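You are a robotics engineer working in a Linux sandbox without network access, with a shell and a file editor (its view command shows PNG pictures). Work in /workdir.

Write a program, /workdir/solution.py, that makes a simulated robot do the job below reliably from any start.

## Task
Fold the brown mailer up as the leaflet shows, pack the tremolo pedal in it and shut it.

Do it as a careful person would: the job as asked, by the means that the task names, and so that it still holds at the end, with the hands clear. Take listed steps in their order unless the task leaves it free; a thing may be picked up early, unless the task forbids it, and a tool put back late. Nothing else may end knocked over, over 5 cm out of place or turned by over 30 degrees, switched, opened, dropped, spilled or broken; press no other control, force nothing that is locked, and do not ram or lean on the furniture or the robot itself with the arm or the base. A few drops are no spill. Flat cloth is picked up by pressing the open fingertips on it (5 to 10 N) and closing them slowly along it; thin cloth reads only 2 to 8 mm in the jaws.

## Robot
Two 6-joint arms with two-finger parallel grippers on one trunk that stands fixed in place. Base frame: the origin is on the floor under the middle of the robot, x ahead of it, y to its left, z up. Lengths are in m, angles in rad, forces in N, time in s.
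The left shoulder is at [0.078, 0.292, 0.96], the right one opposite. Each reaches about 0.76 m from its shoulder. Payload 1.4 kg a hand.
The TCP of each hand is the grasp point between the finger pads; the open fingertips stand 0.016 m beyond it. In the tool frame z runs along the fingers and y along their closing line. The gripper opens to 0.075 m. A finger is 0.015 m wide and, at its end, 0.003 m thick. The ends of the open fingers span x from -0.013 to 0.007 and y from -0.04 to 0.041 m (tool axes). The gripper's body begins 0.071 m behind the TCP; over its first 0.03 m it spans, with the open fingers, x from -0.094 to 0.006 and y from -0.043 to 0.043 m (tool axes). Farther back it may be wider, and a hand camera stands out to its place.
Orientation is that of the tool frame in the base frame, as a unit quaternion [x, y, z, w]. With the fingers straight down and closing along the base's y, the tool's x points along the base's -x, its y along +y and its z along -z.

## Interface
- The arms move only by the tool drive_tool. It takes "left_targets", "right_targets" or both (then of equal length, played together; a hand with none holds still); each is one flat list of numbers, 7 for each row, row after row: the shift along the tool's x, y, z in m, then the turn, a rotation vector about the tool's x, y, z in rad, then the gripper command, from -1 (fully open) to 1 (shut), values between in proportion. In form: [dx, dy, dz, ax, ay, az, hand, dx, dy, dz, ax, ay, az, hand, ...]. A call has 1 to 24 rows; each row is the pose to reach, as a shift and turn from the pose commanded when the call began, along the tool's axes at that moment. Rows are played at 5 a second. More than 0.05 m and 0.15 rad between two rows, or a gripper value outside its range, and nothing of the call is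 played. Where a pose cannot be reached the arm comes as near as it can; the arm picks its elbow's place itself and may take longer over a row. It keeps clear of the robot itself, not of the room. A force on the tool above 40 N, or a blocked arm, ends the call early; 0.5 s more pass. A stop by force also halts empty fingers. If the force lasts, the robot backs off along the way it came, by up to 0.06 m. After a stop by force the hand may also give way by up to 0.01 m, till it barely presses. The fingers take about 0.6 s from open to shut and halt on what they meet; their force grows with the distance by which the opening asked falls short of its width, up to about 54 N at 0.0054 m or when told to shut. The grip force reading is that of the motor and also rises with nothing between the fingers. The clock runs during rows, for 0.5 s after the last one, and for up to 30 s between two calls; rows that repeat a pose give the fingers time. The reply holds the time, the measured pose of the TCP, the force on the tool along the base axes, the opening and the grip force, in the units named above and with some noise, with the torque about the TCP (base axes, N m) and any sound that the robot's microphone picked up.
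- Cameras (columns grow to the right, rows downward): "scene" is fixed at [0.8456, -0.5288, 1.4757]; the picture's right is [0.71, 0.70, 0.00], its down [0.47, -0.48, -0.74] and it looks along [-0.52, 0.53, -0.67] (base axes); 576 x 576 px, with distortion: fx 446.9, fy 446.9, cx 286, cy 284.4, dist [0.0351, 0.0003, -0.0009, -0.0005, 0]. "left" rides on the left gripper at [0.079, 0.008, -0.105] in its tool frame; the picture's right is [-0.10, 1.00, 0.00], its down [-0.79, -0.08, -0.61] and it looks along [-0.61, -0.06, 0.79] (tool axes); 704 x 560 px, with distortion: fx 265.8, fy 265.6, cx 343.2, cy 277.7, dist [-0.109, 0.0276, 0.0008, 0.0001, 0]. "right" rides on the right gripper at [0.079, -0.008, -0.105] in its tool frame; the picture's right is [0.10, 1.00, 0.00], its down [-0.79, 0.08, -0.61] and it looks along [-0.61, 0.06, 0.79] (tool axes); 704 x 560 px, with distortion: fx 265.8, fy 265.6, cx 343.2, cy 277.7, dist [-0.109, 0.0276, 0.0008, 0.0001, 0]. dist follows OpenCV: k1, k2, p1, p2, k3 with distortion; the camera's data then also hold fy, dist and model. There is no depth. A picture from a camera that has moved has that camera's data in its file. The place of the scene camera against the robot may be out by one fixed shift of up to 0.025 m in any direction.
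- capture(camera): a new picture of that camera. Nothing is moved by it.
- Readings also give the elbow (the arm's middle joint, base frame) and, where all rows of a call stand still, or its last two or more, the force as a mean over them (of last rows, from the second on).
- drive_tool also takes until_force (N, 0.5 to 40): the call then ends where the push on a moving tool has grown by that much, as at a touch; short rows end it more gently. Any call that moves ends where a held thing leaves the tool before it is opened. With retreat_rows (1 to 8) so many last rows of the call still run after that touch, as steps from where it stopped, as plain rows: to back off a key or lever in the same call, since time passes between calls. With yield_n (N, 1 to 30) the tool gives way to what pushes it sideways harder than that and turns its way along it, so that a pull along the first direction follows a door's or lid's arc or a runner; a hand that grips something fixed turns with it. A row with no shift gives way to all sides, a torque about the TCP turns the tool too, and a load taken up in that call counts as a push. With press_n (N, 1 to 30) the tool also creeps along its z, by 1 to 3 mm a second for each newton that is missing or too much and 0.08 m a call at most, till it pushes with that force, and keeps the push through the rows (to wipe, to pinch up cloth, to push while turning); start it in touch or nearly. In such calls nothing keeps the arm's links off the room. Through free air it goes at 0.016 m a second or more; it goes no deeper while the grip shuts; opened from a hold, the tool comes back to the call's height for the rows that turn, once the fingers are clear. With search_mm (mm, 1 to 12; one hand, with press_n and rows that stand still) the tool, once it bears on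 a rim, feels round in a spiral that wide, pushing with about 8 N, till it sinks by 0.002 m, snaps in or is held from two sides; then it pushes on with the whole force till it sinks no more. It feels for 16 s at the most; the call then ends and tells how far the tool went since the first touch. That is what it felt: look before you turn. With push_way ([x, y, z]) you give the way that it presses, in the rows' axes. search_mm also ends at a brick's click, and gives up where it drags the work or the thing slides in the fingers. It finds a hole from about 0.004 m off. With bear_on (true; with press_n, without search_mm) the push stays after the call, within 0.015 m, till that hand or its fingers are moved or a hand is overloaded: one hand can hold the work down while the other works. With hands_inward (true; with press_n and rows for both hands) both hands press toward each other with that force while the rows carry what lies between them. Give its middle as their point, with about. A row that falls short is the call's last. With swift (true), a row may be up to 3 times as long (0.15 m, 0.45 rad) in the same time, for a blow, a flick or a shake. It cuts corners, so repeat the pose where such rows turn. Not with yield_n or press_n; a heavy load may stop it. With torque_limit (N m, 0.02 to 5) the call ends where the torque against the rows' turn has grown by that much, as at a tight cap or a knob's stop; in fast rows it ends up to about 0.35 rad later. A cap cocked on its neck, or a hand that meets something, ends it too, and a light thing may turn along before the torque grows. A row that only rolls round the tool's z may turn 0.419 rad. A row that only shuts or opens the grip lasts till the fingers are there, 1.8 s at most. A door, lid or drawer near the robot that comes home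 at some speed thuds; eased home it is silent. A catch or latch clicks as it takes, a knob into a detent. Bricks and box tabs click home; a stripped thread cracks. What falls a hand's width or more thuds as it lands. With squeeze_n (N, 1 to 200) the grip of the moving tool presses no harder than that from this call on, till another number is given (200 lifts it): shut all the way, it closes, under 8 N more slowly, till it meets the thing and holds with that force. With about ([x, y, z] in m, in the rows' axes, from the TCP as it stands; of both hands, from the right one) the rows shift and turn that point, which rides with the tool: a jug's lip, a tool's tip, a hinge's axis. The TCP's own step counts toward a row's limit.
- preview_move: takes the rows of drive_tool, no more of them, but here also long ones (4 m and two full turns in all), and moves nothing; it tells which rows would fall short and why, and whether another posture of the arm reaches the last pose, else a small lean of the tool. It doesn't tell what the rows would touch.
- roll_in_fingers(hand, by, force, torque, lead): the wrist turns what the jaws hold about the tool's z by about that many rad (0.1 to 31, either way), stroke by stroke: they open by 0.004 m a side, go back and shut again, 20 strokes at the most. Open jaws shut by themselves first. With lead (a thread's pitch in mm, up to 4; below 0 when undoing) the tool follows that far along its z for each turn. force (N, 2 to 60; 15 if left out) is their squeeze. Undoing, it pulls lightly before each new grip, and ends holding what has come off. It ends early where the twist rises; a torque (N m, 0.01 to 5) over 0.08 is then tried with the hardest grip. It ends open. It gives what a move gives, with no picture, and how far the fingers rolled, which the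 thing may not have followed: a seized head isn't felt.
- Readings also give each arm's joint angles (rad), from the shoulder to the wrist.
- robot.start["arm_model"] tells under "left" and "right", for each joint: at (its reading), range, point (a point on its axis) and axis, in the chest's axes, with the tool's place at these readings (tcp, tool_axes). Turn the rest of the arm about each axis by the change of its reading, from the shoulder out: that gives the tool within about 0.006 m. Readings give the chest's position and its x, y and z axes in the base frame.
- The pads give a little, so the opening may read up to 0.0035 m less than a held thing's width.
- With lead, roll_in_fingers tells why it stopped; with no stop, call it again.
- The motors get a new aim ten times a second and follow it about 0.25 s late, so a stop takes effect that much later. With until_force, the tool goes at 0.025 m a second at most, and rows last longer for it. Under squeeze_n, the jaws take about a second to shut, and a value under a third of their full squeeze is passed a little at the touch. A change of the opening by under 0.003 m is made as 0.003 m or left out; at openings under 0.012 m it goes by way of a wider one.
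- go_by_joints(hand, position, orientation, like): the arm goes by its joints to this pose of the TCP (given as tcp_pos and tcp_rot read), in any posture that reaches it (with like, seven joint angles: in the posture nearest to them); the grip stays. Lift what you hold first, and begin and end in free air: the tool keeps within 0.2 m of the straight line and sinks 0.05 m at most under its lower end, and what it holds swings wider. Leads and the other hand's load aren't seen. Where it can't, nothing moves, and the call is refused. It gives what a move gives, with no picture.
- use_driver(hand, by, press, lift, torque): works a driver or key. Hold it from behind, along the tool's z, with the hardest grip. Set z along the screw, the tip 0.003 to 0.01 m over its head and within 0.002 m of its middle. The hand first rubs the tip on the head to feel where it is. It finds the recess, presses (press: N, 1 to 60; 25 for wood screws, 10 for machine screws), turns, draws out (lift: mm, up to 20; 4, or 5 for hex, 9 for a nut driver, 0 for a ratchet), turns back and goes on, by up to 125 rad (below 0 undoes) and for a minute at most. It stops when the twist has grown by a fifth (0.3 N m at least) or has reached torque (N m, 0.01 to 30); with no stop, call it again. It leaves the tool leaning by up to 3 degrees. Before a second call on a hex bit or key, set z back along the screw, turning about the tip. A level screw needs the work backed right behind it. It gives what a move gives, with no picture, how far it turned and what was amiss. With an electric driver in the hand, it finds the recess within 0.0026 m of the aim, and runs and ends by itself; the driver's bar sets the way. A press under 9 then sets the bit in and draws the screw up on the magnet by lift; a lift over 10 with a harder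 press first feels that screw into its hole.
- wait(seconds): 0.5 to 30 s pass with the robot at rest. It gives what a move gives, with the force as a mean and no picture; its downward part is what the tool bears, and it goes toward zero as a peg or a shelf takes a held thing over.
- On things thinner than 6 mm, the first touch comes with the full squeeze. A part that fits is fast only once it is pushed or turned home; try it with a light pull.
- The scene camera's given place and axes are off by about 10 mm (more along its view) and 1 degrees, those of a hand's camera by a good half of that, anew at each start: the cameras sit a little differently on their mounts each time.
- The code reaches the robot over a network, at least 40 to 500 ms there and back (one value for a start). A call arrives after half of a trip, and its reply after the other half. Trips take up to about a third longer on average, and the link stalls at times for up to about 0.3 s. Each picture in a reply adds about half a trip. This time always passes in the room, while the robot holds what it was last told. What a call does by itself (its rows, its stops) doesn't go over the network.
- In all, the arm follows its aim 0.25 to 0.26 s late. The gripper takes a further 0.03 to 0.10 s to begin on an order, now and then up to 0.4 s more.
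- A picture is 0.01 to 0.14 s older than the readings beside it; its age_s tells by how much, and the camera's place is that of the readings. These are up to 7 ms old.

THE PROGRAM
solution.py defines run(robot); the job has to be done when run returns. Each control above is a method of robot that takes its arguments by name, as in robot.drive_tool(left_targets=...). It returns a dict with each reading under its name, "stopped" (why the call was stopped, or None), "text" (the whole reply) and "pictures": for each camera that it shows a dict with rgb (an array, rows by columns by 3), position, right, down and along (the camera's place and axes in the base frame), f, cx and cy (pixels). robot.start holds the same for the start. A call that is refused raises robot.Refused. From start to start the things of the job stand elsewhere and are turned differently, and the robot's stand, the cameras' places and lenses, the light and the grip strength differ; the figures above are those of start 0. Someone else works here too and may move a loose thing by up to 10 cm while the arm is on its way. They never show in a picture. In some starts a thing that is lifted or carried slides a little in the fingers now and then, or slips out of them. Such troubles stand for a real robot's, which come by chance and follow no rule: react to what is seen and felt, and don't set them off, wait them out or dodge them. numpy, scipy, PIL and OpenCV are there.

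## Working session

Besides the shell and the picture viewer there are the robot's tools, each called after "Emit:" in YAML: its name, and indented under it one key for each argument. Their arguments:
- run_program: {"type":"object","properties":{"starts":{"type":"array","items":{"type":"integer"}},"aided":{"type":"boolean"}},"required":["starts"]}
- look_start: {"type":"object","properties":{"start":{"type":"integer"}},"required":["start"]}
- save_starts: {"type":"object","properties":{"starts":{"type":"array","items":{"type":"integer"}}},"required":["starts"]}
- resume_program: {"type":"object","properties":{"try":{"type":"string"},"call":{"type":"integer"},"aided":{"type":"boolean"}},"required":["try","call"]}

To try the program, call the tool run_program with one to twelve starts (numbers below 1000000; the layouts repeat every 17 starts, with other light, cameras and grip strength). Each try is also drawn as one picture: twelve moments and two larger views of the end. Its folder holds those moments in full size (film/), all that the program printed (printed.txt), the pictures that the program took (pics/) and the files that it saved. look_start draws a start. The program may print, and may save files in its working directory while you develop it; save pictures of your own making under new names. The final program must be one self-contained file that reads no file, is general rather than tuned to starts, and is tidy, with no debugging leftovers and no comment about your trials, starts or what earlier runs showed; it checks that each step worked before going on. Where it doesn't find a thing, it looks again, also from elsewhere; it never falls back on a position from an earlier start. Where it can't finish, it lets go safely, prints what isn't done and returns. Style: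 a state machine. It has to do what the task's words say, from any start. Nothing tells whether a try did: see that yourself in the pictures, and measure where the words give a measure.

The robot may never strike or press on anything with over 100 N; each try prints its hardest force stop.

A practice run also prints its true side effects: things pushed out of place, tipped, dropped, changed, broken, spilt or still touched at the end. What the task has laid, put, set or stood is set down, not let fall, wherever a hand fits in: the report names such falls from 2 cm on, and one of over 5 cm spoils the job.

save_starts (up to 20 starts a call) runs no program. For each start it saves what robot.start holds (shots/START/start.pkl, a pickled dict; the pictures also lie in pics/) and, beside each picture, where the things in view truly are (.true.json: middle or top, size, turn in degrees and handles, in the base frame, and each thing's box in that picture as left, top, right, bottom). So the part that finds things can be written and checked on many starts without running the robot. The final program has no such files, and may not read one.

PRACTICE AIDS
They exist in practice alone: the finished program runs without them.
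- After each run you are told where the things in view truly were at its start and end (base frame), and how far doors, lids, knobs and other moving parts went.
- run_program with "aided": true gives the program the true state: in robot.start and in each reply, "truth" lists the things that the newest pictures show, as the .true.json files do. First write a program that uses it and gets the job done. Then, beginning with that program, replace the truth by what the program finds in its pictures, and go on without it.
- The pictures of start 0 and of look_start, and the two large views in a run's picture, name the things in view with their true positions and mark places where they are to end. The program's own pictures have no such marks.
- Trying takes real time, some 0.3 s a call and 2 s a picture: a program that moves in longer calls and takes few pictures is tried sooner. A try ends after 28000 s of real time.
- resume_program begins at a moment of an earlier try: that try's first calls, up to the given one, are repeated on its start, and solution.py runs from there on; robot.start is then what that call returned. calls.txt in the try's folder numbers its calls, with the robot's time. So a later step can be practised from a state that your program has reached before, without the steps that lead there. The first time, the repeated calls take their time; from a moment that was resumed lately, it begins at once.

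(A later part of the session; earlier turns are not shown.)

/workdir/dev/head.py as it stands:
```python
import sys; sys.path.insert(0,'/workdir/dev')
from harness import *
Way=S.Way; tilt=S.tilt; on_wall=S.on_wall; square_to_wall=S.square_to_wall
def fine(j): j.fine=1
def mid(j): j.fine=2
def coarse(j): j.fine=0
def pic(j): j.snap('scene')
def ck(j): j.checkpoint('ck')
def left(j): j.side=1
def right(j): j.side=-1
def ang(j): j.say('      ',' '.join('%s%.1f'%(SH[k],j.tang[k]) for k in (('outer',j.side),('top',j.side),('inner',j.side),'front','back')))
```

Emit:
resume_program:
  try: "087_start44"
  call: 194
  aided: true

```text
start 44: the program ran to its end; ended at 511 s after 63 calls; force stops 0; side effects: pedal box front is still touched; picture: runs/095_start44/film.png
truly, at the start (base frame, m): brown mailer middle [0.306, 0.101, 0.741], turned -16.0 degrees; tremolo pedal middle [0.53, -0.048, 0.756], turned 173.0 degrees; brown mailer inside top [0.307, 0.105, 0.743], turned -16.0 degrees; brown mailer lid middle [0.347, 0.245, 0.741], turned to -0.0 degrees (shut 90.0, open 0.0); brown mailer tuck flap middle [0.366, 0.312, 0.741], turned to -0.0 degrees (shut 90.0, open 0.0); brown mailer left lid wing middle [0.257, 0.27, 0.741], turned to 0.0 degrees (shut 90.0, open 0.0); brown mailer back wall middle [0.327, 0.174, 0.741], turned to -0.0 degrees (shut 90.0, open 0.0); brown mailer right lid wing middle [0.436, 0.219, 0.741], turned to 0.0 degrees (shut 90.0, open 0.0); brown mailer left back ear middle [0.23, 0.199, 0.741], turned to 0.0 degrees (shut 90.0, open 0.0); brown mailer right back ear middle [0.423, 0.145, 0.741], turned to 0.0 degrees (shut 90.0, open 0.0); brown mailer left outer wall middle [0.198, 0.131, 0.741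], turned to -0.0 degrees (shut 90.0, open 0.0); brown mailer left wall top middle [0.167, 0.14, 0.741], turned to -0.0 degrees (shut 90.0, open 0.0); brown mailer right outer wall middle [0.415, 0.071, 0.741], turned to -0.0 degrees (shut 90.0, open 0.0); brown mailer left inner wall middle [0.136, 0.149, 0.741], turned to -0.0 degrees (shut 90.0, open 0.0); brown mailer right wall top middle [0.446, 0.062, 0.741], turned to -0.0 degrees (shut 90.0, open 0.0); mailer leaflet middle [0.623, 0.35, 0.873], turned -43.0 degrees
truly, at the end (base frame, m): brown mailer middle [0.406, 0.075, 0.742], turned -83.0 degrees; tremolo pedal middle [0.614, -0.176, 0.756], turned -168.0 degrees; brown mailer inside top [0.41, 0.075, 0.743], turned -83.0 degrees; brown mailer front wall middle [0.358, 0.069, 0.77], turned to 87.3 degrees (shut 90.0, open 0.0); brown mailer left front ear middle [0.341, 0.167, 0.769], turned to -13.9 degrees (shut 90.0, open 0.0); brown mailer left outer wall middle [0.392, 0.186, 0.742], turned to 0.9 degrees (shut 90.0, open 0.0); brown mailer right inner wall middle [0.428, -0.1, 0.742], turned to 0.3 degrees (shut 90.0, open 0.0); brown mailer right wall top middle [0.424, -0.069, 0.742], turned to -0.5 degrees (shut 90.0, open 0.0); brown mailer back wall middle [0.462, 0.082, 0.769], turned to 69.5 degrees (shut 90.0, open 0.0); brown mailer right outer wall middle [0.42, -0.037, 0.742], turned to 0.5 degrees (shut 90.0, open 0.0); brown mailer right lid wing middle [0.5, -0.007, 0.838], turned to -1.2 degrees (shut 90.0, open 0.0); brown mailer left wall top middle [0.387, 0.218, 0.742], turned to -0.2 degrees (shut 90.0, open 0.0); brown mailer right front ear middle [0.388, -0.007, 0.77], turned to 94.3 degrees (shut 90.0, open 0.0); brown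 mailer right back ear middle [0.453, 0.001, 0.774], turned to 93.2 degrees (shut 90.0, open 0.0); brown mailer left back ear middle [0.454, 0.181, 0.765], turned to -16.8 degrees (shut 90.0, open 0.0); brown mailer left lid wing middle [0.469, 0.175, 0.84], turned to 20.4 degrees (shut 90.0, open 0.0)
truly, parts that move: brown mailer lid turns from 90 (shut) to 0 (open) degrees: -0 at the start, -7 to 6.1 on the way, 0.1 at the end; brown mailer tuck flap turns from 90 (shut) to 0 (open) degrees: -0 at the start, -0 to 0.3 on the way, 0.2 at the end; brown mailer left lid wing turns from 90 (shut) to 0 (open) degrees: 0 at the start, 0 to 35.5 on the way, 20.4 at the end; brown mailer back wall turns from 90 (shut) to 0 (open) degrees: -0 at the start, -0 to 150.6 on the way, 69.5 at the end; brown mailer right lid wing turns from 90 (shut) to 0 (open) degrees: 0 at the start, -9.4 to 0.3 on the way, -1.2 at the end; brown mailer left back ear turns from 90 (shut) to 0 (open) degrees: 0 at the start, -43.3 to 0.5 on the way, -16.8 at the end; brown mailer right back ear turns from 90 (shut) to 0 (open) degrees: 0 at the start, -43.3 to 164.7 on the way, 93.2 at the end; brown mailer left outer wall turns from 90 (shut) to 0 (open) degrees: -0 at the start, -0.1 to 0.9 on the way, 0.9 at the end
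```

```bash
cd /workdir; cut -c1-150 runs/095_start44/log.txt
```

```text
== start front wall call 195 t=364 wall=2 lw20 B73 lbe-17 rbe-17 F19
196 raise_fron: L[-1,70,99] F[0,0,-1] w0 L-1 B73 lbe-17 rbe-17
197 press: L[26,48,1] F[-2,2,23] w0 
198 raise_fron: R[-122,-76,90] F[1,1,1] w0 
199 raise_fron: R[-96,-38,18] F[-1,0,-2] w0 L[28,47,1] F[0,1,19] w0 F26
200 raise_fron: R[-33,-45,22] F[-5,0,0] w0 box[17,-6,10,0,0] B76 F65
201 raise_fron: L[34,44,3] F[0,0,10] w0 box[18,-6,11,0,1] F58
202 raise_fron: R[-26,-46,4] F[-13,-7,16] w0 box[21,-7,13,0,0] 
204 raise_fron: R[-85,-61,81] F[0,1,-1] w0 box[21,-7,14,0,0] F41
205 raise_fron: L[34,43,3] F[2,0,10] w0 box[21,-7,14,0,0] 
206 let_go: L[9,63,84] F[2,-2,-1] w0 box[21,-7,14,0,0] 
207 take_view: R[-29,-161,112] F[-2,0,0] w0 L[-30,161,109] F[1,0,0] w0 box[21,-7,14,0,0] 
   look#0 422 0.93 err [0.2, 0.3, -0.3] rfe0/0 F41/41 lfe0/0 1.8s
!!!! HITCH front wall the front wall did not stay up
210 withdraw: L[14,-157,109] F[1,1,-1] w0 
211 withdraw: L[14,-175,112] F[1,-1,-1] w0 
212 withdraw: R[45,-162,112] F[-1,-1,1] w0 
213 withdraw: R[44,-176,115] F[0,1,0] w0 
214 rest: R[0,-174,115] F[0,0,1] w0 L[0,175,115] F[-2,-1,0] w0 
215 take_view: R[0,-174,115] F[0,-1,-1] w0 L[0,175,115] F[-1,0,-1] w0 
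   look#1 317 0.93 err [-0.2, 1.4, -0.1]  0.7s
== recovered call 218 t=415 wall=140 lw20 B76 lbe-17 rbe-17 F41
== start front wall call 219 t=416 wall=142 lw20 B76 lbe-17 rbe-17 F41
220 raise_fron: L[-1,69,101] F[0,-1,0] w0 
221 press: L[27,48,1] F[-1,1,23] w0 
222 raise_fron: R[-109,-76,91] F[0,0,0] w0 
223 raise_fron: R[-91,-37,22] F[1,0,0] w0 L[28,47,1] F[-1,0,19] w0 
224 raise_fron: R[-20,-39,41] F[-2,-1,4] w0 box[1,-2,0,0,0] F128
225 raise_fron: L[29,46,3] F[-2,1,11] w0 box[1,-2,0,0,0] 
226 raise_fron: R[-10,-36,28] F[-7,-3,15] w0 box[3,-2,1,0,0] rfe-24 F146 lfe-24
228 raise_fron: R[-84,-60,80] F[2,2,-1] w0 box[3,-2,1,0,0] rfe-14 F87 lfe-14
229 raise_fron: L[28,46,2] F[0,0,15] w0 box[3,-2,1,0,0] 
230 let_go: L[7,62,85] F[0,-1,0] w0 box[3,-2,1,0,0] 
231 take_view: R[0,-155,102] F[-2,0,0] w0 L[-28,160,109] F[1,-1,-1] w0 box[3,-2,1,0,0] 
   look#2 434 0.87 err [-0.0, -0.7, -0.0] rfe-2/-14 F87/87 lfe-13/-14 1.3s
== front wall call 234 t=457 wall=292 lw20 B76 lbe-17 rbe-17 rfe-14 F87 lfe-14
235 hold_front: L[-47,87,110] F[-2,1,0] w44 
236 hold_front: L[-47,35,36] F[0,2,1] w44 
237 hold_front: g58 L[-46,37,33] F[0,2,20] w2 box[2,1,-1,0,1] 
   look#3 321 0.93 err [0.7, -1.3, 0.8] rfe-2/-14 0.7s
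240 drag_box: g58 L[-48,34,36] F[-1,1,2] w2 
241 drag_box: R[-39,-158,109] F[-1,0,-1] w0 g58 L[-42,32,36] F[2,-2,4] w2 box[7,-2,0,0,1] 
   look#4 303 0.92 err [-1.9, 1.0, 0.2] rfe-3/-14 0.7s
244 hold_front: g58 L[-49,36,34] F[0,-2,18] w2 
245 fold_ear: R[-76,-140,60] F[1,0,0] w0 
246 fold_ear: R[-18,-79,16] F[-1,-2,0] w0 rfe112
247 fold_ear: R[0,-152,59] F[0,0,-1] w0 rfe56
248 fold_ear: R[77,-139,32] F[-2,0,0] w0 
249 fold_ear: R[14,-75,17] F[1,-1,1] w0 B87 rbe102
250 fold_ear: R[2,-150,59] F[1,1,-2] w0 rbe50
251 set_ears: R[0,-139,40] F[1,0,0] w44 
253 set_ears: R[5,-64,12] F[0,-4,4] w74 B67 rbe165 rfe165
254 set_ears: R[-1,-170,87] F[1,-1,0] w40 rbe93 rfe94
   look#5 236 0.94 err [0.3, -1.2, 0.8] B69/70 rbe90/93 rfe90/94 1.2s
== right ears call 257 t=511 wall=536 lw20 B70 lbe-17 rbe93 rfe94 F87 lfe-14
```

```bash
cd /workdir; ls; ls dev dev/src; wc -l dev/src/*.py; cat solution.py | head -30
```

```text
dev
pics
runs
shots
solution.py
start0
tmp
dev:
__pycache__
body.py
body2.py
clear.py
exp.py
fing.py
fit0.py
fit1.py
fit2.py
fk.sh
geo.py
harness.py
head.py
lib0.py
log.txt
model.py
mont.py
poses.py
scan.py
src
src_old1
src_old2
src_old3
src_old4
src_old5
sum.sh
texts.txt
top.py
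top2.py
util.py
v.sh
w.sh

dev/src:
a_base.py
b_sight.py
b_teyes.py
c_handling.py
d_folding.py
e_job.py
  414 dev/src/a_base.py
  226 dev/src/b_sight.py
  182 dev/src/b_teyes.py
  122 dev/src/c_handling.py
  362 dev/src/d_folding.py
  247 dev/src/e_job.py
 1553 total
import sys; sys.path.insert(0,'/workdir/dev')
from head import *
def run(robot):
    go(robot,state='start front wall',until='right side up',tries=2,fine=('front wall',))
```

```bash
cd /workdir; cat dev/src/a_base.py
```

```text
import re
from collections import Counter
from contextlib import suppress
from dataclasses import dataclass
from itertools import product

import cv2
import numpy as np
from scipy.ndimage import map_coordinates
from scipy.optimize import least_squares
from scipy.spatial.transform import Rotation

LEFT, RIGHT = 1, -1
NAME = {LEFT: "left", RIGHT: "right"}
TABLE_Z = 740.0


class Hitch(Exception):
    """A step did not work, and may be tried again."""


# ---------------------------------------------------------------- poses

def rotation(vector):
    return cv2.Rodrigues(np.asarray(vector, float))[0]


def rotation_vector(R):
    return Rotation.from_matrix(R).as_rotvec()


def rx(degrees):
    return rotation([np.radians(degrees), 0, 0])


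def ry(degrees):
    return rotation([0, np.radians(degrees), 0])


def rz(degrees):
    return rotation([0, 0, np.radians(degrees)])


def pose(p=(0, 0, 0), R=np.eye(3)):
    T = np.eye(4)
    T[:3, :3], T[:3, 3] = R, p
    return T


def inverse(T):
    return pose(-T[:3, :3].T @ T[:3, 3], T[:3, :3].T)


def apply(T, points):
    return np.asarray(points, float) @ T[:3, :3].T + T[:3, 3]


def flat_pose(x, y, degrees):
    """A frame that lies on the table."""
    return pose([x, y, TABLE_Z], rz(degrees))


def heading(T):
    return np.degrees(np.arctan2(T[1, 0], T[0, 0]))


def nearest_rotation(R):
    u, _, vt = np.linalg.svd(R)
    return u @ vt


# ---------------------------------------------------------------- the mailer

CARD = 2.7
WALL_U, WALL_END, LID_END, TUCK_END = 46.4, 104.5, 194.0, 246.0
EAR_V, EAR_END, WING_V = 80.0, 123.0, 72.2
OUTER_V, TOP_V, INNER_V, SIDE_END = 83.3, 141.4, 148.0, 204.7
HEIGHT = WALL_END - WALL_U


@dataclass
class Panel:
    parent: object      # key of the panel that it hangs on
    hinge: tuple        # a point of its crease, in the flat blank
    axis: tuple         # the axis about which it folds
    outline: np.ndarray


def make_panels():
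    def whole(half):
        half = np.array(half, float)
        return np.vstack([half, half[::-1] * [1, -1]])

    notch = [(-WALL_END, 10.5), (-100.5, 9.7), (-97.1, 7.4), (-94.8, 4), (-94, 1)]
    tuck = [(TUCK_END, 48), (244.6, 55.5), (240.4, 62), (234.2, 66), (227, 67.5), (LID_END, 67.5)]
    ear = np.array([(50, EAR_V), (50, 120), (53, EAR_END), (86.3, EAR_END), (101.3, 98), (102, EAR_V)])
    wing = np.array([(107, WING_V), (110, 87), (117.6, 100), (130, 112), (145, 121.3), (169.2, 121.3),
                     (187.2, WING_V)])
    outer = np.array([(47.7, OUTER_V), (47.7, TOP_V), (-47.7, TOP_V), (-47.7, OUTER_V)])
    top = np.array([(43.5, TOP_V), (43.5, INNER_V), (-43.5, INNER_V), (-43.5, TOP_V)])
    inner = np.array([(43.5, INNER_V), (41, SIDE_END), (9, SIDE_END), (9, 207), (-9, 207), (-9, SIDE_END),
                      (-41, SIDE_END), (-43.5, INNER_V)])
    panels = {
        "base": Panel(None, (0, 0), (0, 0), whole([(WALL_U, OUTER_V), (-WALL_U, OUTER_V)])),
        "front": Panel("base", (-WALL_U, 0), (0, 1), whole([(-WALL_U, EAR_V), (-WALL_END, EAR_V)] + notch)),
        "back": Panel("base", (WALL_U, 0), (0, -1), whole([(WALL_END, EAR_V), (WALL_U, EAR_V)])),
        "lid": Panel("back", (WALL_END, 0), (0, -1), whole([(LID_END, WING_V), (WALL_END, WING_V)])),
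        "tuck": Panel("lid", (LID_END, 0), (0, -1), whole(tuck)),
    }
    for s in (LEFT, RIGHT):
        panels["front ear", s] = Panel("front", (0, s * EAR_V), (s, 0), ear * [-1, s])
        panels["back ear", s] = Panel("back", (0, s * EAR_V), (s, 0), ear * [1, s])
        panels["wing", s] = Panel("lid", (0, s * WING_V), (s, 0), wing * [1, s])
        panels["outer", s] = Panel("base", (0, s * OUTER_V), (s, 0), outer * [1, s])
        panels["top", s] = Panel(("outer", s), (0, s * TOP_V), (s, 0), top * [1, s])
        panels["inner", s] = Panel(("top", s), (0, s * INNER_V), (s, 0), inner * [1, s])
    return panels


PANELS = make_panels()
CREASES = [key for key, panel in PANELS.items() if panel.parent]


def panel_poses(angles):
    """For each panel, the motion that takes it from the flat blank to where these crease angles put it."""
    poses = {"base": np.eye(4)}
    for key, panel in PANELS.items():
        if panel.parent:
            R = rotation(np.radians(angles.get(key, 0.0)) * np.array([*panel.axis, 0]))
            hinge = np.array([*panel.hinge, CARD / 2])
            poses[key] = poses[panel.parent] @ pose(hinge - R @ hinge, R)
    return poses


# ---------------------------------------------------------------- the arms

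TIP = pose([1, 0, 16])      # midway between the fingertips, in the tool frame
OPEN = 75.0
COMPLIANCE = 1e-3 / np.array([240, 300, 250, 15, 13.5, 10])      # of the joints, rad per N mm
LINK_MASS = (1.47, 0.98, 0.47, 0.4, 0.7)
MOVING_JOINTS = [0, 1, 3, 4, 5, 6]
FINGER = ([(7, 3, 16), (-6, 3, 16), (-40, 11, -20), (10, 11, -20)],
          [(-40, 11, -20), (10, 11, -20), (15, 23, -55), (-90, 23, -55), (-90, 20, -46)])      # x, thickness, z


@dataclass
class Row:
    commanded: np.ndarray   # the pose that the arm is told
    goal: np.ndarray        # the pose that the fingertips are to take by it
    width: float
    force: np.ndarray       # what they are to exert
    contact: np.ndarray     # and where, in their own frame


class Arm:
    """Kinematics of one arm, with the corrections that take its readings to where it truly is."""

    def __init__(self, start, side):
        self.name = NAME[side]
        model = start["arm_model"][self.name]
        chest = pose(np.array(start["chest position"]) * 1000, nearest_rotation(np.array(start["chest axes"]).T))
        self.home = np.array(model["at"])[MOVING_JOINTS]
        self.limits = np.array(model["range"])[MOVING_JOINTS]
        self.points = apply(chest, np.array(model["point"])[MOVING_JOINTS] * 1000)
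        axes = np.array(model["axis"])[MOVING_JOINTS] @ chest[:3, :3].T
        self.axes = axes / np.linalg.norm(axes, axis=1)[:, None]
        self.tool = chest @ pose(np.array(model["tcp"]) * 1000, nearest_rotation(np.array(model["tool_axes"]).T))
        self.offset, self.sag = np.zeros(6), np.zeros(6)
        self.stand = np.eye(4)
        self.read(start)
        self.mount = inverse(self.reading) @ camera_place(start["pictures"][self.name])
        self.stay(OPEN)

    def read(self, reply):
        self.reading = pose(np.array(reply[self.name + "_tcp_pos"]) * 1000,
                            Rotation.from_quat(reply[self.name + "_tcp_rot"]).as_matrix())
        self.q = self.solve(self.reading, np.array(reply[self.name + "_joint angles"])[MOVING_JOINTS])[0]
        self.felt = np.array(reply[self.name + "_wrist_force"])
        self.opening = reply[self.name + "_width"] * 1000

    def stay(self, width=None):
        """Take the measured pose as the commanded one."""
        self.commanded = self.reading
        self.row = Row(self.reading, self.tip(), self.row.width if width is None else width, np.zeros(3), np.zeros(3))

    def chain(self, q):
        T, points, axes = np.eye(4), [], []
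        for point, axis, angle in zip(self.points, self.axes, q - self.home):
            points.append(apply(T, point))
            axes.append(T[:3, :3] @ axis)
            R = rotation(axis * angle)
            T = T @ pose(point - R @ point, R)
        return T @ self.tool, np.array(points), np.array(axes)

    def solve(self, target, q, free=1, lever=200):
        """Joint angles near q for a pose of the tool, and the miss in mm that remains; turns count as at that lever."""
        q = np.array(q, float)
        for _ in range(40):
            T, points, axes = self.chain(q)
            miss = np.r_[target[:3, 3] - T[:3, 3], lever * rotation_vector(target[:3, :3] @ T[:3, :3].T)]
            if np.abs(miss).max() < 0.01:
                break
            J = np.vstack([np.cross(axes, T[:3, 3] - points).T, lever * axes.T]) * free
            step = np.linalg.solve(J.T @ J + 10 * np.eye(6), J.T @ miss)
            q += step * min(1, 0.4 / np.abs(step).max())
        return q, np.linalg.norm(miss)

    def within_limits(self, q):
        """Joint angles like q inside their ranges; the tool keeps its place rather than its orientation."""
        target, free = self.chain(q)[0], np.ones(6, bool)
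        low, high = self.limits.T + [[0.02], [-0.02]]
        while np.any((q < low) | (q > high)):
            free &= (q > low) & (q < high)
            q = self.solve(target, np.clip(q, low, high), free, 40)[0]
        return q

    def weight_torques(self, q):
        T, points, axes = self.chain(q)
        centres = [*((points[1:4] + points[2:5]) / 2), points[5], apply(T, [-40, 0, -110])]
        torques = np.zeros(6)
        for link, (centre, mass) in enumerate(zip(centres, LINK_MASS), 2):
            torques[:link] += np.sum(np.cross(centre - points[:link], [0, 0, -9.81e-3 * mass]) * axes[:link], 1)
        return torques

    def true_tool(self, q, torques=None):
        torques = self.weight_torques(q) if torques is None else torques
        return self.stand @ self.chain(q + self.offset + self.sag * torques)[0]

    def tip(self):
        return self.true_tool(self.q) @ TIP

    def lag(self):
        """The way from where the fingertips are to where they should be."""
        return self.row.goal[:3, 3] - self.tip()[:3, 3]

    def follows(self):
        return np.linalg.norm(self.lag()) < 14

    def joints_for(self, tip, q, force=np.zeros(3), contact=np.zeros(3)):
        """The joint angles to ask for so that the fingertips are at tip and push with force at contact."""
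        q, miss = self.solve(inverse(self.stand) @ tip @ inverse(TIP), q)
        T, points, axes = self.chain(q)
        strain = COMPLIANCE * (np.cross(axes, apply(T @ TIP, contact) - points) @ force)
        return q - self.offset - self.sag * self.weight_torques(q) + strain, miss

    def parts(self):
        """Points round each convex part of the arm."""
        T = self.true_tool(self.q)
        parts = [[(x, y, z) for x in (-94, 12) for y in (-63, 63) for z in (-55, -85)]]
        for sign in (-1, 1):
            parts += [[(x, sign * (self.opening / 2 + y * thickness), z) for x, thickness, z in piece for y in (0, 1)]
                      for piece in FINGER]
        parts = [apply(T, part) for part in parts]
        _, points, axes = self.chain(self.q + self.offset)
        centres = [apply(T, [-44, 0, -100])]
        for point, axis in zip(points[4:0:-1], axes[4:0:-1]):
            centres.append(point + axis * ((centres[-1] - point) @ axis))
        rods = [(a, b, 38) for a, b in zip(centres, centres[1:])]
        rods += [(centres[1] - 70 * axes[4], centres[1] + 70 * axes[4], 28), (*apply(T, [(0, 0, -130), (90, 0, -118)]), 14)]
        cube = np.array([(x, y, z) for x in (-1, 1) for y in (-1, 1) for z in (-1, 1)])
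        return parts + [np.r_[a + size * cube, b + size * cube] for a, b, size in rods]

    def room_at(self, tip):
        """How far the tightest joint is from its end with the fingertips at that pose, in degrees."""
        q, miss = self.joints_for(tip, self.home)
        return np.degrees(np.minimum(q - self.limits[:, 0], self.limits[:, 1] - q).min()) - miss


def tilt(out=0, back=0, yaw=0, turn=0):
    """A hand's orientation: fingers down, turned by yaw, leant toward +u (back), then toward -v (out), turned again."""
    return rz(turn) @ rx(out) @ ry(back) @ rz(yaw) @ np.diag([-1.0, 1, -1])


@dataclass
class Way:
    """A waypoint in the mailer's frame. What is left out stays as it is."""
    p: object = None        # where the working point of the fingers goes
    R: object = None
    width: float = None
    force: object = None    # what the fingers are to exert there
    finger: int = 0         # the working point is on the tip of this finger (along the tool's y), 0: between them
    x: float = 0.0          # and this far along the tip


class Body:
    """Moves the hands in the mailer's frame. Moves are written for its right side and mirrored for the left."""

    def __init__(self, robot):
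        self.robot = robot
        self.arms = {side: Arm(robot.start, side) for side in (LEFT, RIGHT)}
        self.box = np.eye(4)
        self.side = RIGHT
        self.clicked = False
        self.adrift = False     # whether a stop has left the commanded poses uncertain

    @property
    def work(self):
        return self.arms[self.side]

    @property
    def hold(self):
        return self.arms[-self.side]

    def mirrored(self, T):
        flip = np.diag([1.0, -self.side, 1, 1])
        return flip @ T @ flip

    def to_world(self, T):
        return self.box @ self.mirrored(T)

    def to_box(self, T):
        return self.mirrored(inverse(self.box) @ T)

    def box_vector(self, vector):
        return self.box[:3, :3].T @ vector * [1, -self.side, 1]

    def where(self, arm, finger=0, x=0.0):
        return apply(self.to_box(arm.tip()), [x, finger * arm.row.width / 2, 0])

    def call(self, name, **arguments):
        reply = getattr(self.robot, name)(**arguments)
        for arm in self.arms.values():
            if arm.name + "_tcp_pos" in reply:
                arm.read(reply)
        return reply

    def plan(self, arm, ways, step, turn):
        """The rows that take an arm through the waypoints."""
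        rows, q, last = [], arm.q, arm.row
        mirror = np.array([1, -self.side, 1])
        for way in ways:
            T, force = self.to_box(last.goal), self.box_vector(last.force)
            R, width, push = (new if new is not None else old for new, old in
                              ((way.R, T[:3, :3]), (way.width, last.width), (way.force, force)))
            start = apply(T, [way.x, way.finger * last.width / 2, 0])
            shift = np.zeros(3) if way.p is None else np.array(way.p, float) - start
            spin = rotation_vector(T[:3, :3].T @ R)
            contact = last.contact if way.p is None else np.array([way.x, way.finger * width / 2, 0]) * mirror
            count = int(np.ceil(max(np.linalg.norm(shift) / step, np.degrees(np.linalg.norm(spin)) / turn,
                                    np.linalg.norm(push - force) / 3,
                                    np.linalg.norm(contact - last.contact) * np.linalg.norm(force) / 250,
                                    abs(width - last.width) / (8 if way.finger else 25), 0.5)))
            for t in np.arange(1, count + 1) / count:
                opening = last.width + t * (width - last.width)
                R_t = T[:3, :3] @ rotation(t * spin)
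                goal = self.to_world(pose(start + t * shift - R_t @ [way.x, way.finger * opening / 2, 0], R_t))
                row = Row(None, goal, opening, self.box[:3, :3] @ ((force + t * (push - force)) * mirror),
                          last.contact + t * (contact - last.contact))
                q, _ = arm.joints_for(goal, q, row.force, row.contact)
                row.commanded = arm.chain(arm.within_limits(q))[0]
                rows.append(row)
            last = rows[-1]
        return rows

    def move(self, work=(), hold=(), step=25.0, turn=7.0, settle=0, **options):
        """Play waypoints for either hand or both."""
        plans = {arm: self.plan(arm, ways, step, turn) for arm, ways in ((self.work, work), (self.hold, hold)) if ways}
        steps = [{arm: rows[min(k, len(rows) - 1)] for arm, rows in plans.items()}
                 for k in range(max(map(len, plans.values())) + settle)]
        while steps:
            targets, done = first_call(steps)
            reply = self.call("drive_tool", **options,
                              **{arm.name + "_targets": numbers(arm, rows) for arm, rows in targets.items()})
            self.clicked |= "click" in reply["text"]
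            trouble = reply["stopped"] or re.search(".*out of reach.*|$", reply["text"])[0]
            self.adrift |= bool(trouble)
            if "left the tool" in trouble:
                steps = steps[done[int(re.search(r"in row (\d+)", reply["text"])[1]) - 1] - 1:]
                for arm in self.arms.values():
                    arm.commanded = arm.reading
                steps = [{**{arm: arm.row for arm in self.arms.values()}, **step} for step in steps]
            elif trouble:
                for arm in self.arms.values() if reply["stopped"] else targets:
                    arm.stay()
                raise Hitch(trouble)
            else:
                for arm, row in steps[done[-1] - 1].items():
                    arm.row, arm.commanded = row, row.commanded
                steps = steps[done[-1]:]

    def reset_commands(self):
        """With the hands in free air, tell the arms outright the poses that their moves are reckoned from."""
        for arm in self.arms.values():
            T = arm.commanded
            self.call("go_by_joints", hand=arm.name, position=(T[:3, 3] / 1000).tolist(),
                      orientation=Rotation.from_matrix(T[:3, :3]).as_quat().tolist(), like=np.insert(arm.q, 2, 0).tolist())
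        self.adrift = False


def first_call(steps):
    """As many of the steps as fit into one call, cut into short enough rows; and the step that each row is of."""
    last = {arm: arm.commanded for arm in steps[0]}
    rows, done = {arm: [] for arm in last}, []
    for number, step in enumerate(steps, 1):
        changes = {arm: inverse(last[arm]) @ row.commanded for arm, row in step.items()}
        count = 1 + int(max(max(np.linalg.norm(T[:3, 3]) / 45, np.linalg.norm(rotation_vector(T[:3, :3])) / 0.14)
                            for T in changes.values()))
        if len(done) + count > 24:
            break
        for arm, T in changes.items():
            rows[arm] += [(last[arm] @ pose(t * T[:3, 3], rotation(t * rotation_vector(T[:3, :3]))), step[arm].width)
                          for t in np.arange(1, count + 1) / count]
            last[arm] = step[arm].commanded
        done += [number] * count
    if not done:
        raise Hitch("a pose lies too far from the one before it")
    return rows, done


def numbers(arm, rows):
    """Poses and openings in the form that drive_tool takes."""
    changes = [(inverse(arm.commanded) @ T, width) for T, width in rows]
    return [float(n) for T, width in changes
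            for n in (*T[:3, 3] / 1000, *rotation_vector(T[:3, :3]), 1 - 2 * width / OPEN)]
```

```bash
cd /workdir; cat dev/src/e_job.py
```

```text
# ---------------------------------------------------------------- the state machine

class Job(Folding):
    """One method for each state. It does its step, checks the outcome, and raises Hitch if that is wrong."""

    def survey(self):
        self.calibrate(VIEWS[0:1] + VIEWS[3:6:2] + VIEWS[8:])

    def full_survey(self):
        self.calibrate(VIEWS)

    def clear_pedal(self):
        picture = self.find_pedal()
        if in_the_way(self.pedal):
            self.take_pedal()
            self.park_pedal(picture)
            self.find_pedal()
            require(not in_the_way(self.pedal), "the pedal still lies in the way")

    def place_blank(self):
        self.look()
        for slides in range(11):
            if near(self.box, FLAT_PLACE, 6 + slides, 2 + 0.3 * slides):
                return
            self.slide_blank()
            self.rest()
            self.look()
        raise Hitch("the blank would not slide into place")

    def measure(self):
        self.calibrate(VIEWS)
        require(near(self.box, FLAT_PLACE, 20, 6), "the blank is not in its place")

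    def open_way(self):
        wing = "wing", self.side
        if self.mailer["back"] < 15:
            require(near(self.box, FLAT_PLACE, 20, 6), "the blank is not in its place")
        if self.mailer[wing] < 15 and self.mailer["back"] < 15:
            self.expected = {wing: 27}
            self.lift_wing()
            self.look()
            require(self.mailer[wing] > 15, "the wing did not come up")

    def back_wall(self):
        if self.mailer["back"] < 22:
            self.expected = {"back": 32, ("wing", self.side): 28}
            self.start_back()
            self.look()
            require(self.mailer["back"] >= 22, "the lid did not come up")
        for _ in range(3):
            if self.mailer["back"] < 68:
                self.expected = {"back": 88, ("back ear", LEFT): -15, ("back ear", RIGHT): -15}
                self.raise_back()
                self.look()
        self.move(hold=[Way(force=[0, 0, 0]), Way([-30, 110, 60])])
        self.rest()
        self.look()
        require(self.mailer["back"] >= 62, "the back wall did not stay up")

    def start_front_wall(self):
        if self.mailer["front"] < 17:
            self.expected = {"front": 54, "back": min(self.mailer["back"], 74)}
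            self.lift_front()
            self.rest()
            self.look()
            require(self.mailer["front"] >= 17, "the front wall did not come up")

    def front_wall(self):
        if self.mailer["front"] < 74:
            self.expected = {"front": 85, ("front ear", LEFT): -12, ("front ear", RIGHT): -12}
            self.raise_front()
            self.take_view((-30, -160, 110), tilt(40, 0, 90))
            self.look()
            require(self.mailer["front"] >= 74, "the front wall did not stay up")

    def ears(self):
        self.hold_front()
        if self.mailer["wing", self.side] > 12:
            self.expected = {("wing", self.side): -4}
            self.flatten_wing()
            self.look()
        ears = dict.fromkeys((("front ear", self.side), ("back ear", self.side)), 91)
        self.expected = {**ears, "back": self.mailer["back"] - 8 * (not self.locked)}
        self.fold_ear(-1)
        self.fold_ear(1)
        self.set_ears()
        self.look()
        require(min(self.mailer[ear] for ear in ears) > 10, "an ear still sticks out")
        self.mailer.update(ears)

    def side_up(self):
        outer, top, inner = ((key, self.side) for key in ("outer", "top", "inner"))
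        if self.mailer[outer] + self.mailer[top] < 30:
            self.hold_front(22)
            self.expected = {outer: 35, top: 36, inner: 18}
            self.raise_side()
            self.look()
            require(self.mailer[outer] + self.mailer[top] >= 30, "the side did not come up")

    def side_locked(self):
        outer, top, inner = ((key, self.side) for key in ("outer", "top", "inner"))
        self.hold_front()
        stands = self.mailer[outer] > 80 and self.mailer[top] + self.mailer[inner] > 160
        if self.mailer["back"] < 84 and not stands:
            self.expected = {"back": 88}
            self.square_back()
            self.look()
        self.expected, self.clicked = {outer: 90, top: 85, inner: 95}, False
        if stands:
            self.move([Way([-20, -150, 110], tilt(0, -32), 30), Way([-20, -80, 85]), Way([-3, -80, 30])], step=15)
        else:
            self.roll_side()
        self.seat_side()
        require(self.clicked or stands, "the side did not click home")
        locked = {**self.expected, "front": 90, "back": 89, ("front ear", self.side): 90, ("back ear", self.side): 90}
        self.mailer.update(locked)
        self.locked.update(locked)
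        self.expected = {}

    def change_hands(self):
        self.look()
        self.hold_front()
        self.release_front()
        self.move([Way([-20, -170, 115], tilt(38, 0, 90))], [Way([-30, 165, 110])], settle=1)
        self.look()

    def free_box(self):
        self.release_front()
        self.rest()
        self.look()

    def pack_pedal(self):
        if not self.pedal_in_box():
            picture = self.find_pedal()
            if not self.take_pedal():
                self.park_pedal(picture)
                require(self.take_pedal(), "the pedal cannot be taken in a way that suits the box")
            self.lower_pedal()
            require(self.pedal_in_box(), "the pedal is not in the box")
        self.packed = True
        self.look()

    def wing(self):
        self.hold_front()
        self.expected = {("wing", self.side): 90}
        followed = self.fold_wing()
        self.look()
        require(followed and self.mailer["wing", self.side] > 70, "the wing did not stay in")

    def tuck(self):
        if self.mailer["tuck"] < 25:
            self.hold_front()
            self.expected = {"tuck": 40}
            self.bend_tuck()
            self.mailer["tuck"] = 40

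    def lid(self):
        if self.lid_down(62):
            self.expected = {"lid": 90, "tuck": 90}
            self.press_lid()
        else:
            require(self.mailer["lid"] < 25, "the lid stands half open")
            self.hold_front()
            self.expected = {"lid": 90, "tuck": 90}
            self.fold_tuck()
            self.close_lid()
        self.rest()
        self.take_view((-10, -155, 80), tilt(52))
        self.call("wait", seconds=4)
        self.look(cameras=3)
        require(self.lid_down(84), "the lid did not stay shut")
        self.rest()

    def lid_down(self, angle):
        """Whether the lid is down that far, with its tuck flap inside the front wall."""
        return self.mailer["lid"] > angle and self.mailer["lid"] + self.mailer["tuck"] > 157

    def withdraw(self):
        """Set down what is held, and draw both hands out of the mailer."""
        held, self.taken_from = self.taken_from, None
        if held and self.arms[RIGHT].opening > 38:
            self.side = RIGHT
            self.put_pedal(*held)
        self.box = self.station()
        for self.side in sorted((LEFT, RIGHT), key=lambda side: self.arms[side].row.force[2], reverse=True):
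            T = self.to_box(self.work.row.goal)
            u, v, z = T[:3, 3] - np.clip(90 - T[2, 3], 0, 60) * T[:3, 2]
            self.move([Way(force=[0, 0, 0])], squeeze_n=200)
            self.move([Way(width=max(self.work.row.width, 22 * (self.work.opening > 1))), Way(), Way([u, v, z]),
                       Way([np.clip(u, -60, 100), min(v, -175), max(z, 115)])], step=15)
        self.rest()

    def recover(self):
        """Get the hands clear and see how the mailer stands; tells whether that worked."""
        for _ in range(3):
            with suppress(Hitch, self.robot.Refused):
                self.withdraw()
                if self.calibrated:
                    self.look_around()
                return True
        return False


# Each state: the side that works in it, its method, the state that follows it, and the one after a hitch.
STATES = {
    "survey": (RIGHT, "survey", "clear pedal", "full survey"),
    "full survey": (RIGHT, "full_survey", "clear pedal", "full survey"),
    "clear pedal": (RIGHT, "clear_pedal", "place blank", "clear pedal"),
    "place blank": (RIGHT, "place_blank", "measure", "place blank"),
    "measure": (RIGHT, "measure", "open way", "place blank"),
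    "open way": (LEFT, "open_way", "back wall", "place blank"),
    "back wall": (LEFT, "back_wall", "start front wall", "open way"),
    "start front wall": (RIGHT, "start_front_wall", "front wall", "start front wall"),
    "front wall": (RIGHT, "front_wall", "right ears", "start front wall"),
    "right ears": (RIGHT, "ears", "right side up", "right ears"),
    "right side up": (RIGHT, "side_up", "right side locked", "right side up"),
    "right side locked": (RIGHT, "side_locked", "change hands", "right side up"),
    "change hands": (RIGHT, "change_hands", "left ears", "change hands"),
    "left ears": (LEFT, "ears", "left side up", "left ears"),
    "left side up": (LEFT, "side_up", "left side locked", "left side up"),
    "left side locked": (LEFT, "side_locked", "free box", "left side up"),
    "free box": (LEFT, "free_box", "pack pedal", "free box"),
    "pack pedal": (RIGHT, "pack_pedal", "left wing", "pack pedal"),
    "left wing": (LEFT, "wing", "free box again", "left wing"),
    "free box again": (LEFT, "free_box", "right wing", "free box again"),
    "right wing": (RIGHT, "wing", "tuck", "right wing"),
    "tuck": (RIGHT, "tuck", "lid", "tuck"),
    "lid": (RIGHT, "lid", None, "lid"),
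}
TRIES = 4


def run(robot):
    job, state, hitches = Job(robot), "survey", Counter()
    while state:
        job.side, method, following, again = STATES[state]
        try:
            getattr(job, method)()
            state = following
        except (Hitch, robot.Refused) as hitch:
            print(f"{state}: {hitch}")
            hitches[state] += 1
            if not job.recover() or hitches[state] == TRIES:
                print("Not done:", ", ".join(list(STATES)[list(STATES).index(state):]))
                return
            state = again
    print("The mailer is folded, packed and shut.")
```

```bash
cd /workdir; cat dev/src/b_sight.py
```

```text
# ---------------------------------------------------------------- pictures

CARD_WARMTH, PEDAL_WARMTH = 0.47, 0.75       # log(red / blue) over that of the table


class Picture:
    """A picture reduced to the warmth of its colours, blank where it is dark or shows the robot."""

    def __init__(self, data, place, play, robot_parts):
        self.data, self.place = data, place
        self.play = np.repeat([play[0], np.radians(play[1])], 3)        # how far the camera may be off
        rgb = cv2.GaussianBlur(data["rgb"].astype(np.float32), (0, 0), 0.7) + 4
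        hidden = np.zeros(rgb.shape[:2], np.uint8)
        for part in robot_parts:
            if apply(inverse(place), part)[:, 2].min() > 15:
                hull = cv2.convexHull(self.project(part).astype(np.int32))
                cv2.fillConvexPoly(hidden, hull, 1)
                cv2.polylines(hidden, [hull], True, 1, 7)
        warmth, light = np.log(rgb[..., 0] / rgb[..., 2]), rgb.mean(2)
        self.known = (hidden == 0) & (light > 0.27 * np.percentile(light, 90))
        values = warmth[self.known] if self.known.any() else np.zeros(1)
        self.warmth = warmth - np.median(values[values < np.percentile(values, 8) + 0.07])
        self.maps = {}

    def project(self, points, place=None):
        p = apply(inverse(self.place if place is None else place), points)
        x, y = np.moveaxis(np.clip(p[..., :2] / np.maximum(p[..., 2:], 1e-3), -2.6, 2.6), -1, 0)
        k1, k2, p1, p2, k3 = self.data["dist"]
        r2 = x * x + y * y
        gain = 1 + r2 * (k1 + r2 * (k2 + r2 * k3))
        return np.stack([self.data["f"] * (x * gain + 2 * p1 * x * y + p2 * (r2 + 2 * x * x)) + self.data["cx"],
                         self.data["fy"] * (y * gain + p1 * (r2 + 2 * y * y) + 2 * p2 * x * y) + self.data["cy"]], -1)

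    def likeness(self, thing):
        """1 where a pixel has the thing's colour, -1 where it has not, 0 where that can't be told."""
        if thing not in self.maps:
            self.maps[thing] = (np.clip(thing.colour(self.warmth), -1, 1) * self.known).astype(np.float32)
        return self.maps[thing]

    def sample(self, thing, pixels):
        return map_coordinates(self.likeness(thing), [pixels[..., 1], pixels[..., 0]], order=1)


def camera_place(data):
    return pose(np.array(data["position"]) * 1000,
                nearest_rotation(np.array([data["right"], data["down"], data["along"]], float).T))


# ---------------------------------------------------------------- finding things by their outlines

class Thing:
    """Flat faces on the table. A state is a dict with x, y, turn and the angles of its creases."""

    def __init__(self, outlines, thickness, face_poses, colour):
        self.face_poses, self.colour = face_poses, colour
        self.faces, self.spans, first = {}, [], 0
        for key, outline in outlines.items():
            rim = []
            for corner, side in zip(outline, np.roll(outline, -1, 0) - outline):
                length = np.linalg.norm(side)
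                count = int(length / 5) + 1
                rim += [[(*corner + side * t / count, thickness / 2), (*side / length, 0), (0, 0, thickness / 2)]
                        for t in range(count)]
            self.faces[key] = np.array(rim)
            self.spans.append(slice(first, first + len(rim)))
            first += len(rim)

    def rim(self, state):
        """Points round all faces in the base frame, the way along at each, and half the thickness across."""
        T = state_pose(state)
        poses = self.face_poses(state)
        rims = []
        for key, rim in self.faces.items():
            P = T @ poses[key]
            rims.append(rim @ P[:3, :3].T + [P[:3, 3], (0, 0, 0), (0, 0, 0)])
        return np.concatenate(rims).transpose(1, 0, 2)

    def cover(self, picture, rims, place=None):
        """The pixels that faces with these rims cover."""
        mask = np.zeros(picture.known.shape, np.uint8)
        for rim in rims:
            pixels = np.round(picture.project(rim, place) * 8).astype(np.int32)
            for span in self.spans:
                cv2.fillPoly(mask, [pixels[span]], 1, shift=3)
        return mask


def state_pose(state):
    return flat_pose(state["x"], state["y"], state["turn"])


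def pose_state(T):
    return {"x": T[0, 3], "y": T[1, 3], "turn": heading(T)}


def block(size):
    """A block with the pedal's colour, its length along y."""
    outlines, poses = {}, {}
    for axis, R in enumerate((ry(90), rx(90), np.eye(3))):
        for sign in (-1, 1):
            outlines[axis, sign] = np.array([(1, 1), (-1, 1), (-1, -1), (1, -1)]) * np.abs(R.T @ size)[:2] / 2
            poses[axis, sign] = pose(np.array(size) / 2 * (sign * np.eye(3)[axis] + [0, 0, 1]), R)
    return Thing(outlines, 0, lambda state: poses, lambda warmth: (warmth - PEDAL_WARMTH) / 0.25)


MAILER = Thing({key: panel.outline for key, panel in PANELS.items()}, CARD, panel_poses,
               lambda warmth: (2 * warmth / CARD_WARMTH - 1) * (warmth < PEDAL_WARMTH))
PEDAL = block((42, 92, 31))


def merit_of(pictures, thing, sample):
    """A measure of how much of the thing's colour a state covers, less what else it covers; at most about 1 a picture."""
    def covers(state):
        points = thing.rim(state)[:1]
        return [thing.cover(picture, points) > 0 for picture in pictures]

    areas = [500.0 + cover.sum() for cover in covers(sample)]
    return lambda state: sum(picture.likeness(thing)[cover].sum() / area
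                             for picture, cover, area in zip(pictures, covers(state), areas))


def climb(merit, state, spread):
    """Change the state, by steps that begin as large as spread, till its merit grows no more."""
    best = merit(state)
    for scale in (1, 1, 0.5, 0.5, 0.25):
        for key, step in spread.items():
            for sign in (1, -1):
                for _ in range(3):
                    trial = {**state, key: state[key] + sign * scale * step}
                    score = merit(trial)
                    if score < best + 2e-4:
                        break
                    state, best = trial, score
    return state


def sweep(pictures, thing, state, reach, turns):
    """Likely states within reach of the given one, the best first."""
    points = thing.rim({**state, "x": 0, "y": 0, "turn": 0})[0] - [0, 0, TABLE_Z]
    points = np.concatenate([(0.7 * points[span] + 0.3 * points[span].mean(0))[::6] for span in thing.spans])
    steps = np.arange(-reach, reach + 1, 15)
    places = np.array([(state["x"] + a, state["y"] + b, TABLE_Z) for a in steps for b in steps])
    found = []
    for turn in state["turn"] + np.array(turns):
        cloud = places[:, None] + points @ rz(turn).T
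        scores = sum(picture.sample(thing, picture.project(cloud)).mean(1) for picture in pictures)
        x, y, _ = places[scores.argmax()]
        found.append((scores.max(), {**state, "x": x, "y": y, "turn": turn}))
    return [state for _, state in sorted(found, key=lambda item: -item[0])]


def match_edges(picture, place, thing, rim, reach):
    """Pair points of the thing's silhouette with the nearest edges in the picture."""
    points, along, across = rim
    cover = thing.cover(picture, (points + across, points - across), place)
    middle = picture.project(points, place)
    normals = (picture.project(points + along, place) - middle)[:, ::-1] * [1, -1]
    normals /= np.linalg.norm(normals, axis=1)[:, None] + 1e-12
    sides = np.sign(np.sum((picture.project(points + across, place) - middle) * normals, 1))
    index, sides, normals = np.tile(np.arange(len(points)), 2), np.r_[sides, -sides][:, None], np.r_[normals, -normals]
    pixels = picture.project(points[index] + sides * across[index], place)

    def beside(offsets):
        return pixels[:, None] + np.array(offsets)[:, None] * normals[:, None]

    probes = beside([-2, 2, 4])
    covered = map_coordinates(cover, [probes[..., 1], probes[..., 0]], order=0, cval=1)
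    keep = (covered == [1, 0, 0]).all(1)
    index, sides, normals, pixels = index[keep], sides[keep], normals[keep], pixels[keep]
    offsets = np.arange(-reach - 2, reach + 2.6, 0.5)
    values = picture.sample(thing, beside(offsets))
    before, after, offsets = values[:, 4:-5], values[:, 5:-4], offsets[4:-5]
    edges = (before > 0) & (after <= 0) & (values[:, :-9] > 0.3) & (values[:, 9:] < -0.3)
    offsets = np.where(edges, offsets + 0.5 * before / np.maximum(before - after, 1e-6), np.inf)
    offsets = offsets[np.arange(len(offsets)), np.abs(offsets).argmin(1)]
    hit = np.isfinite(offsets)
    missed = ~hit & (np.abs(picture.sample(thing, beside([-3, 3]))) > 0.5).all(1)
    return index[hit], sides[hit], normals[hit], pixels[hit] + offsets[hit, None] * normals[hit], missed.sum()


def nudged(place, change):
    return place @ pose(change[:3], rotation(change[3:]))


@dataclass
class Sighting:
    state: dict
    places: list            # of the cameras
    covariance: np.ndarray  # of the free parts of the state, then of those places
    hits: int               # points of the silhouette that lie on an edge
    share: float            # their share among those that could be told

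    def good(self, hits=60, share=0.7):
        return self.hits >= hits and self.share >= share


def fit(pictures, thing, state, spread):
    """Lay the silhouette on the edges, by changing what spread names and the places of the cameras."""
    scales = np.concatenate([list(spread.values()), *[picture.play for picture in pictures]])

    def unpack(x):
        x = x * scales
        return ({**state, **{key: state.get(key, 0) + change for key, change in zip(spread, x)}},
                [nudged(picture.place, change) for picture, change in zip(pictures, x[len(spread):].reshape(-1, 6))])

    def gaps(x):
        trial, places = unpack(x)
        points, _, across = thing.rim(trial)
        return np.concatenate([np.sum((picture.project(points[index] + sides * across[index], place) - edges) * normals, 1)
                               for picture, place, (index, sides, normals, edges, _) in zip(pictures, places, matches)])

    x = np.zeros(len(scales))
    for reach in (16, 12, 8, 5, 4, 3, 3):
        trial, places = unpack(x)
        matches = [match_edges(picture, place, thing, thing.rim(trial), reach) for picture, place in zip(pictures, places)]
        gap = gaps(x)
        J = np.array([(gaps(x + change) - gap) / 1e-3 for change in np.eye(len(x)) * 1e-3]).T
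        change = np.zeros(len(x))
        for _ in range(6):
            weights = 2.5 / reach ** 2 / (1 + ((gap + J @ change) / (0.3 * reach)) ** 2)
            information = J.T @ (J * weights[:, None]) + np.eye(len(x))
            change = -np.linalg.solve(information, J.T @ (weights * gap) + x)
        x += change
    hits = int(np.sum(np.abs(gaps(x)) < 2))
    return Sighting(*unpack(x), np.linalg.inv(information) * np.outer(scales, scales), hits,
                    hits / (1 + len(gap) + sum(match[-1] for match in matches)))
```

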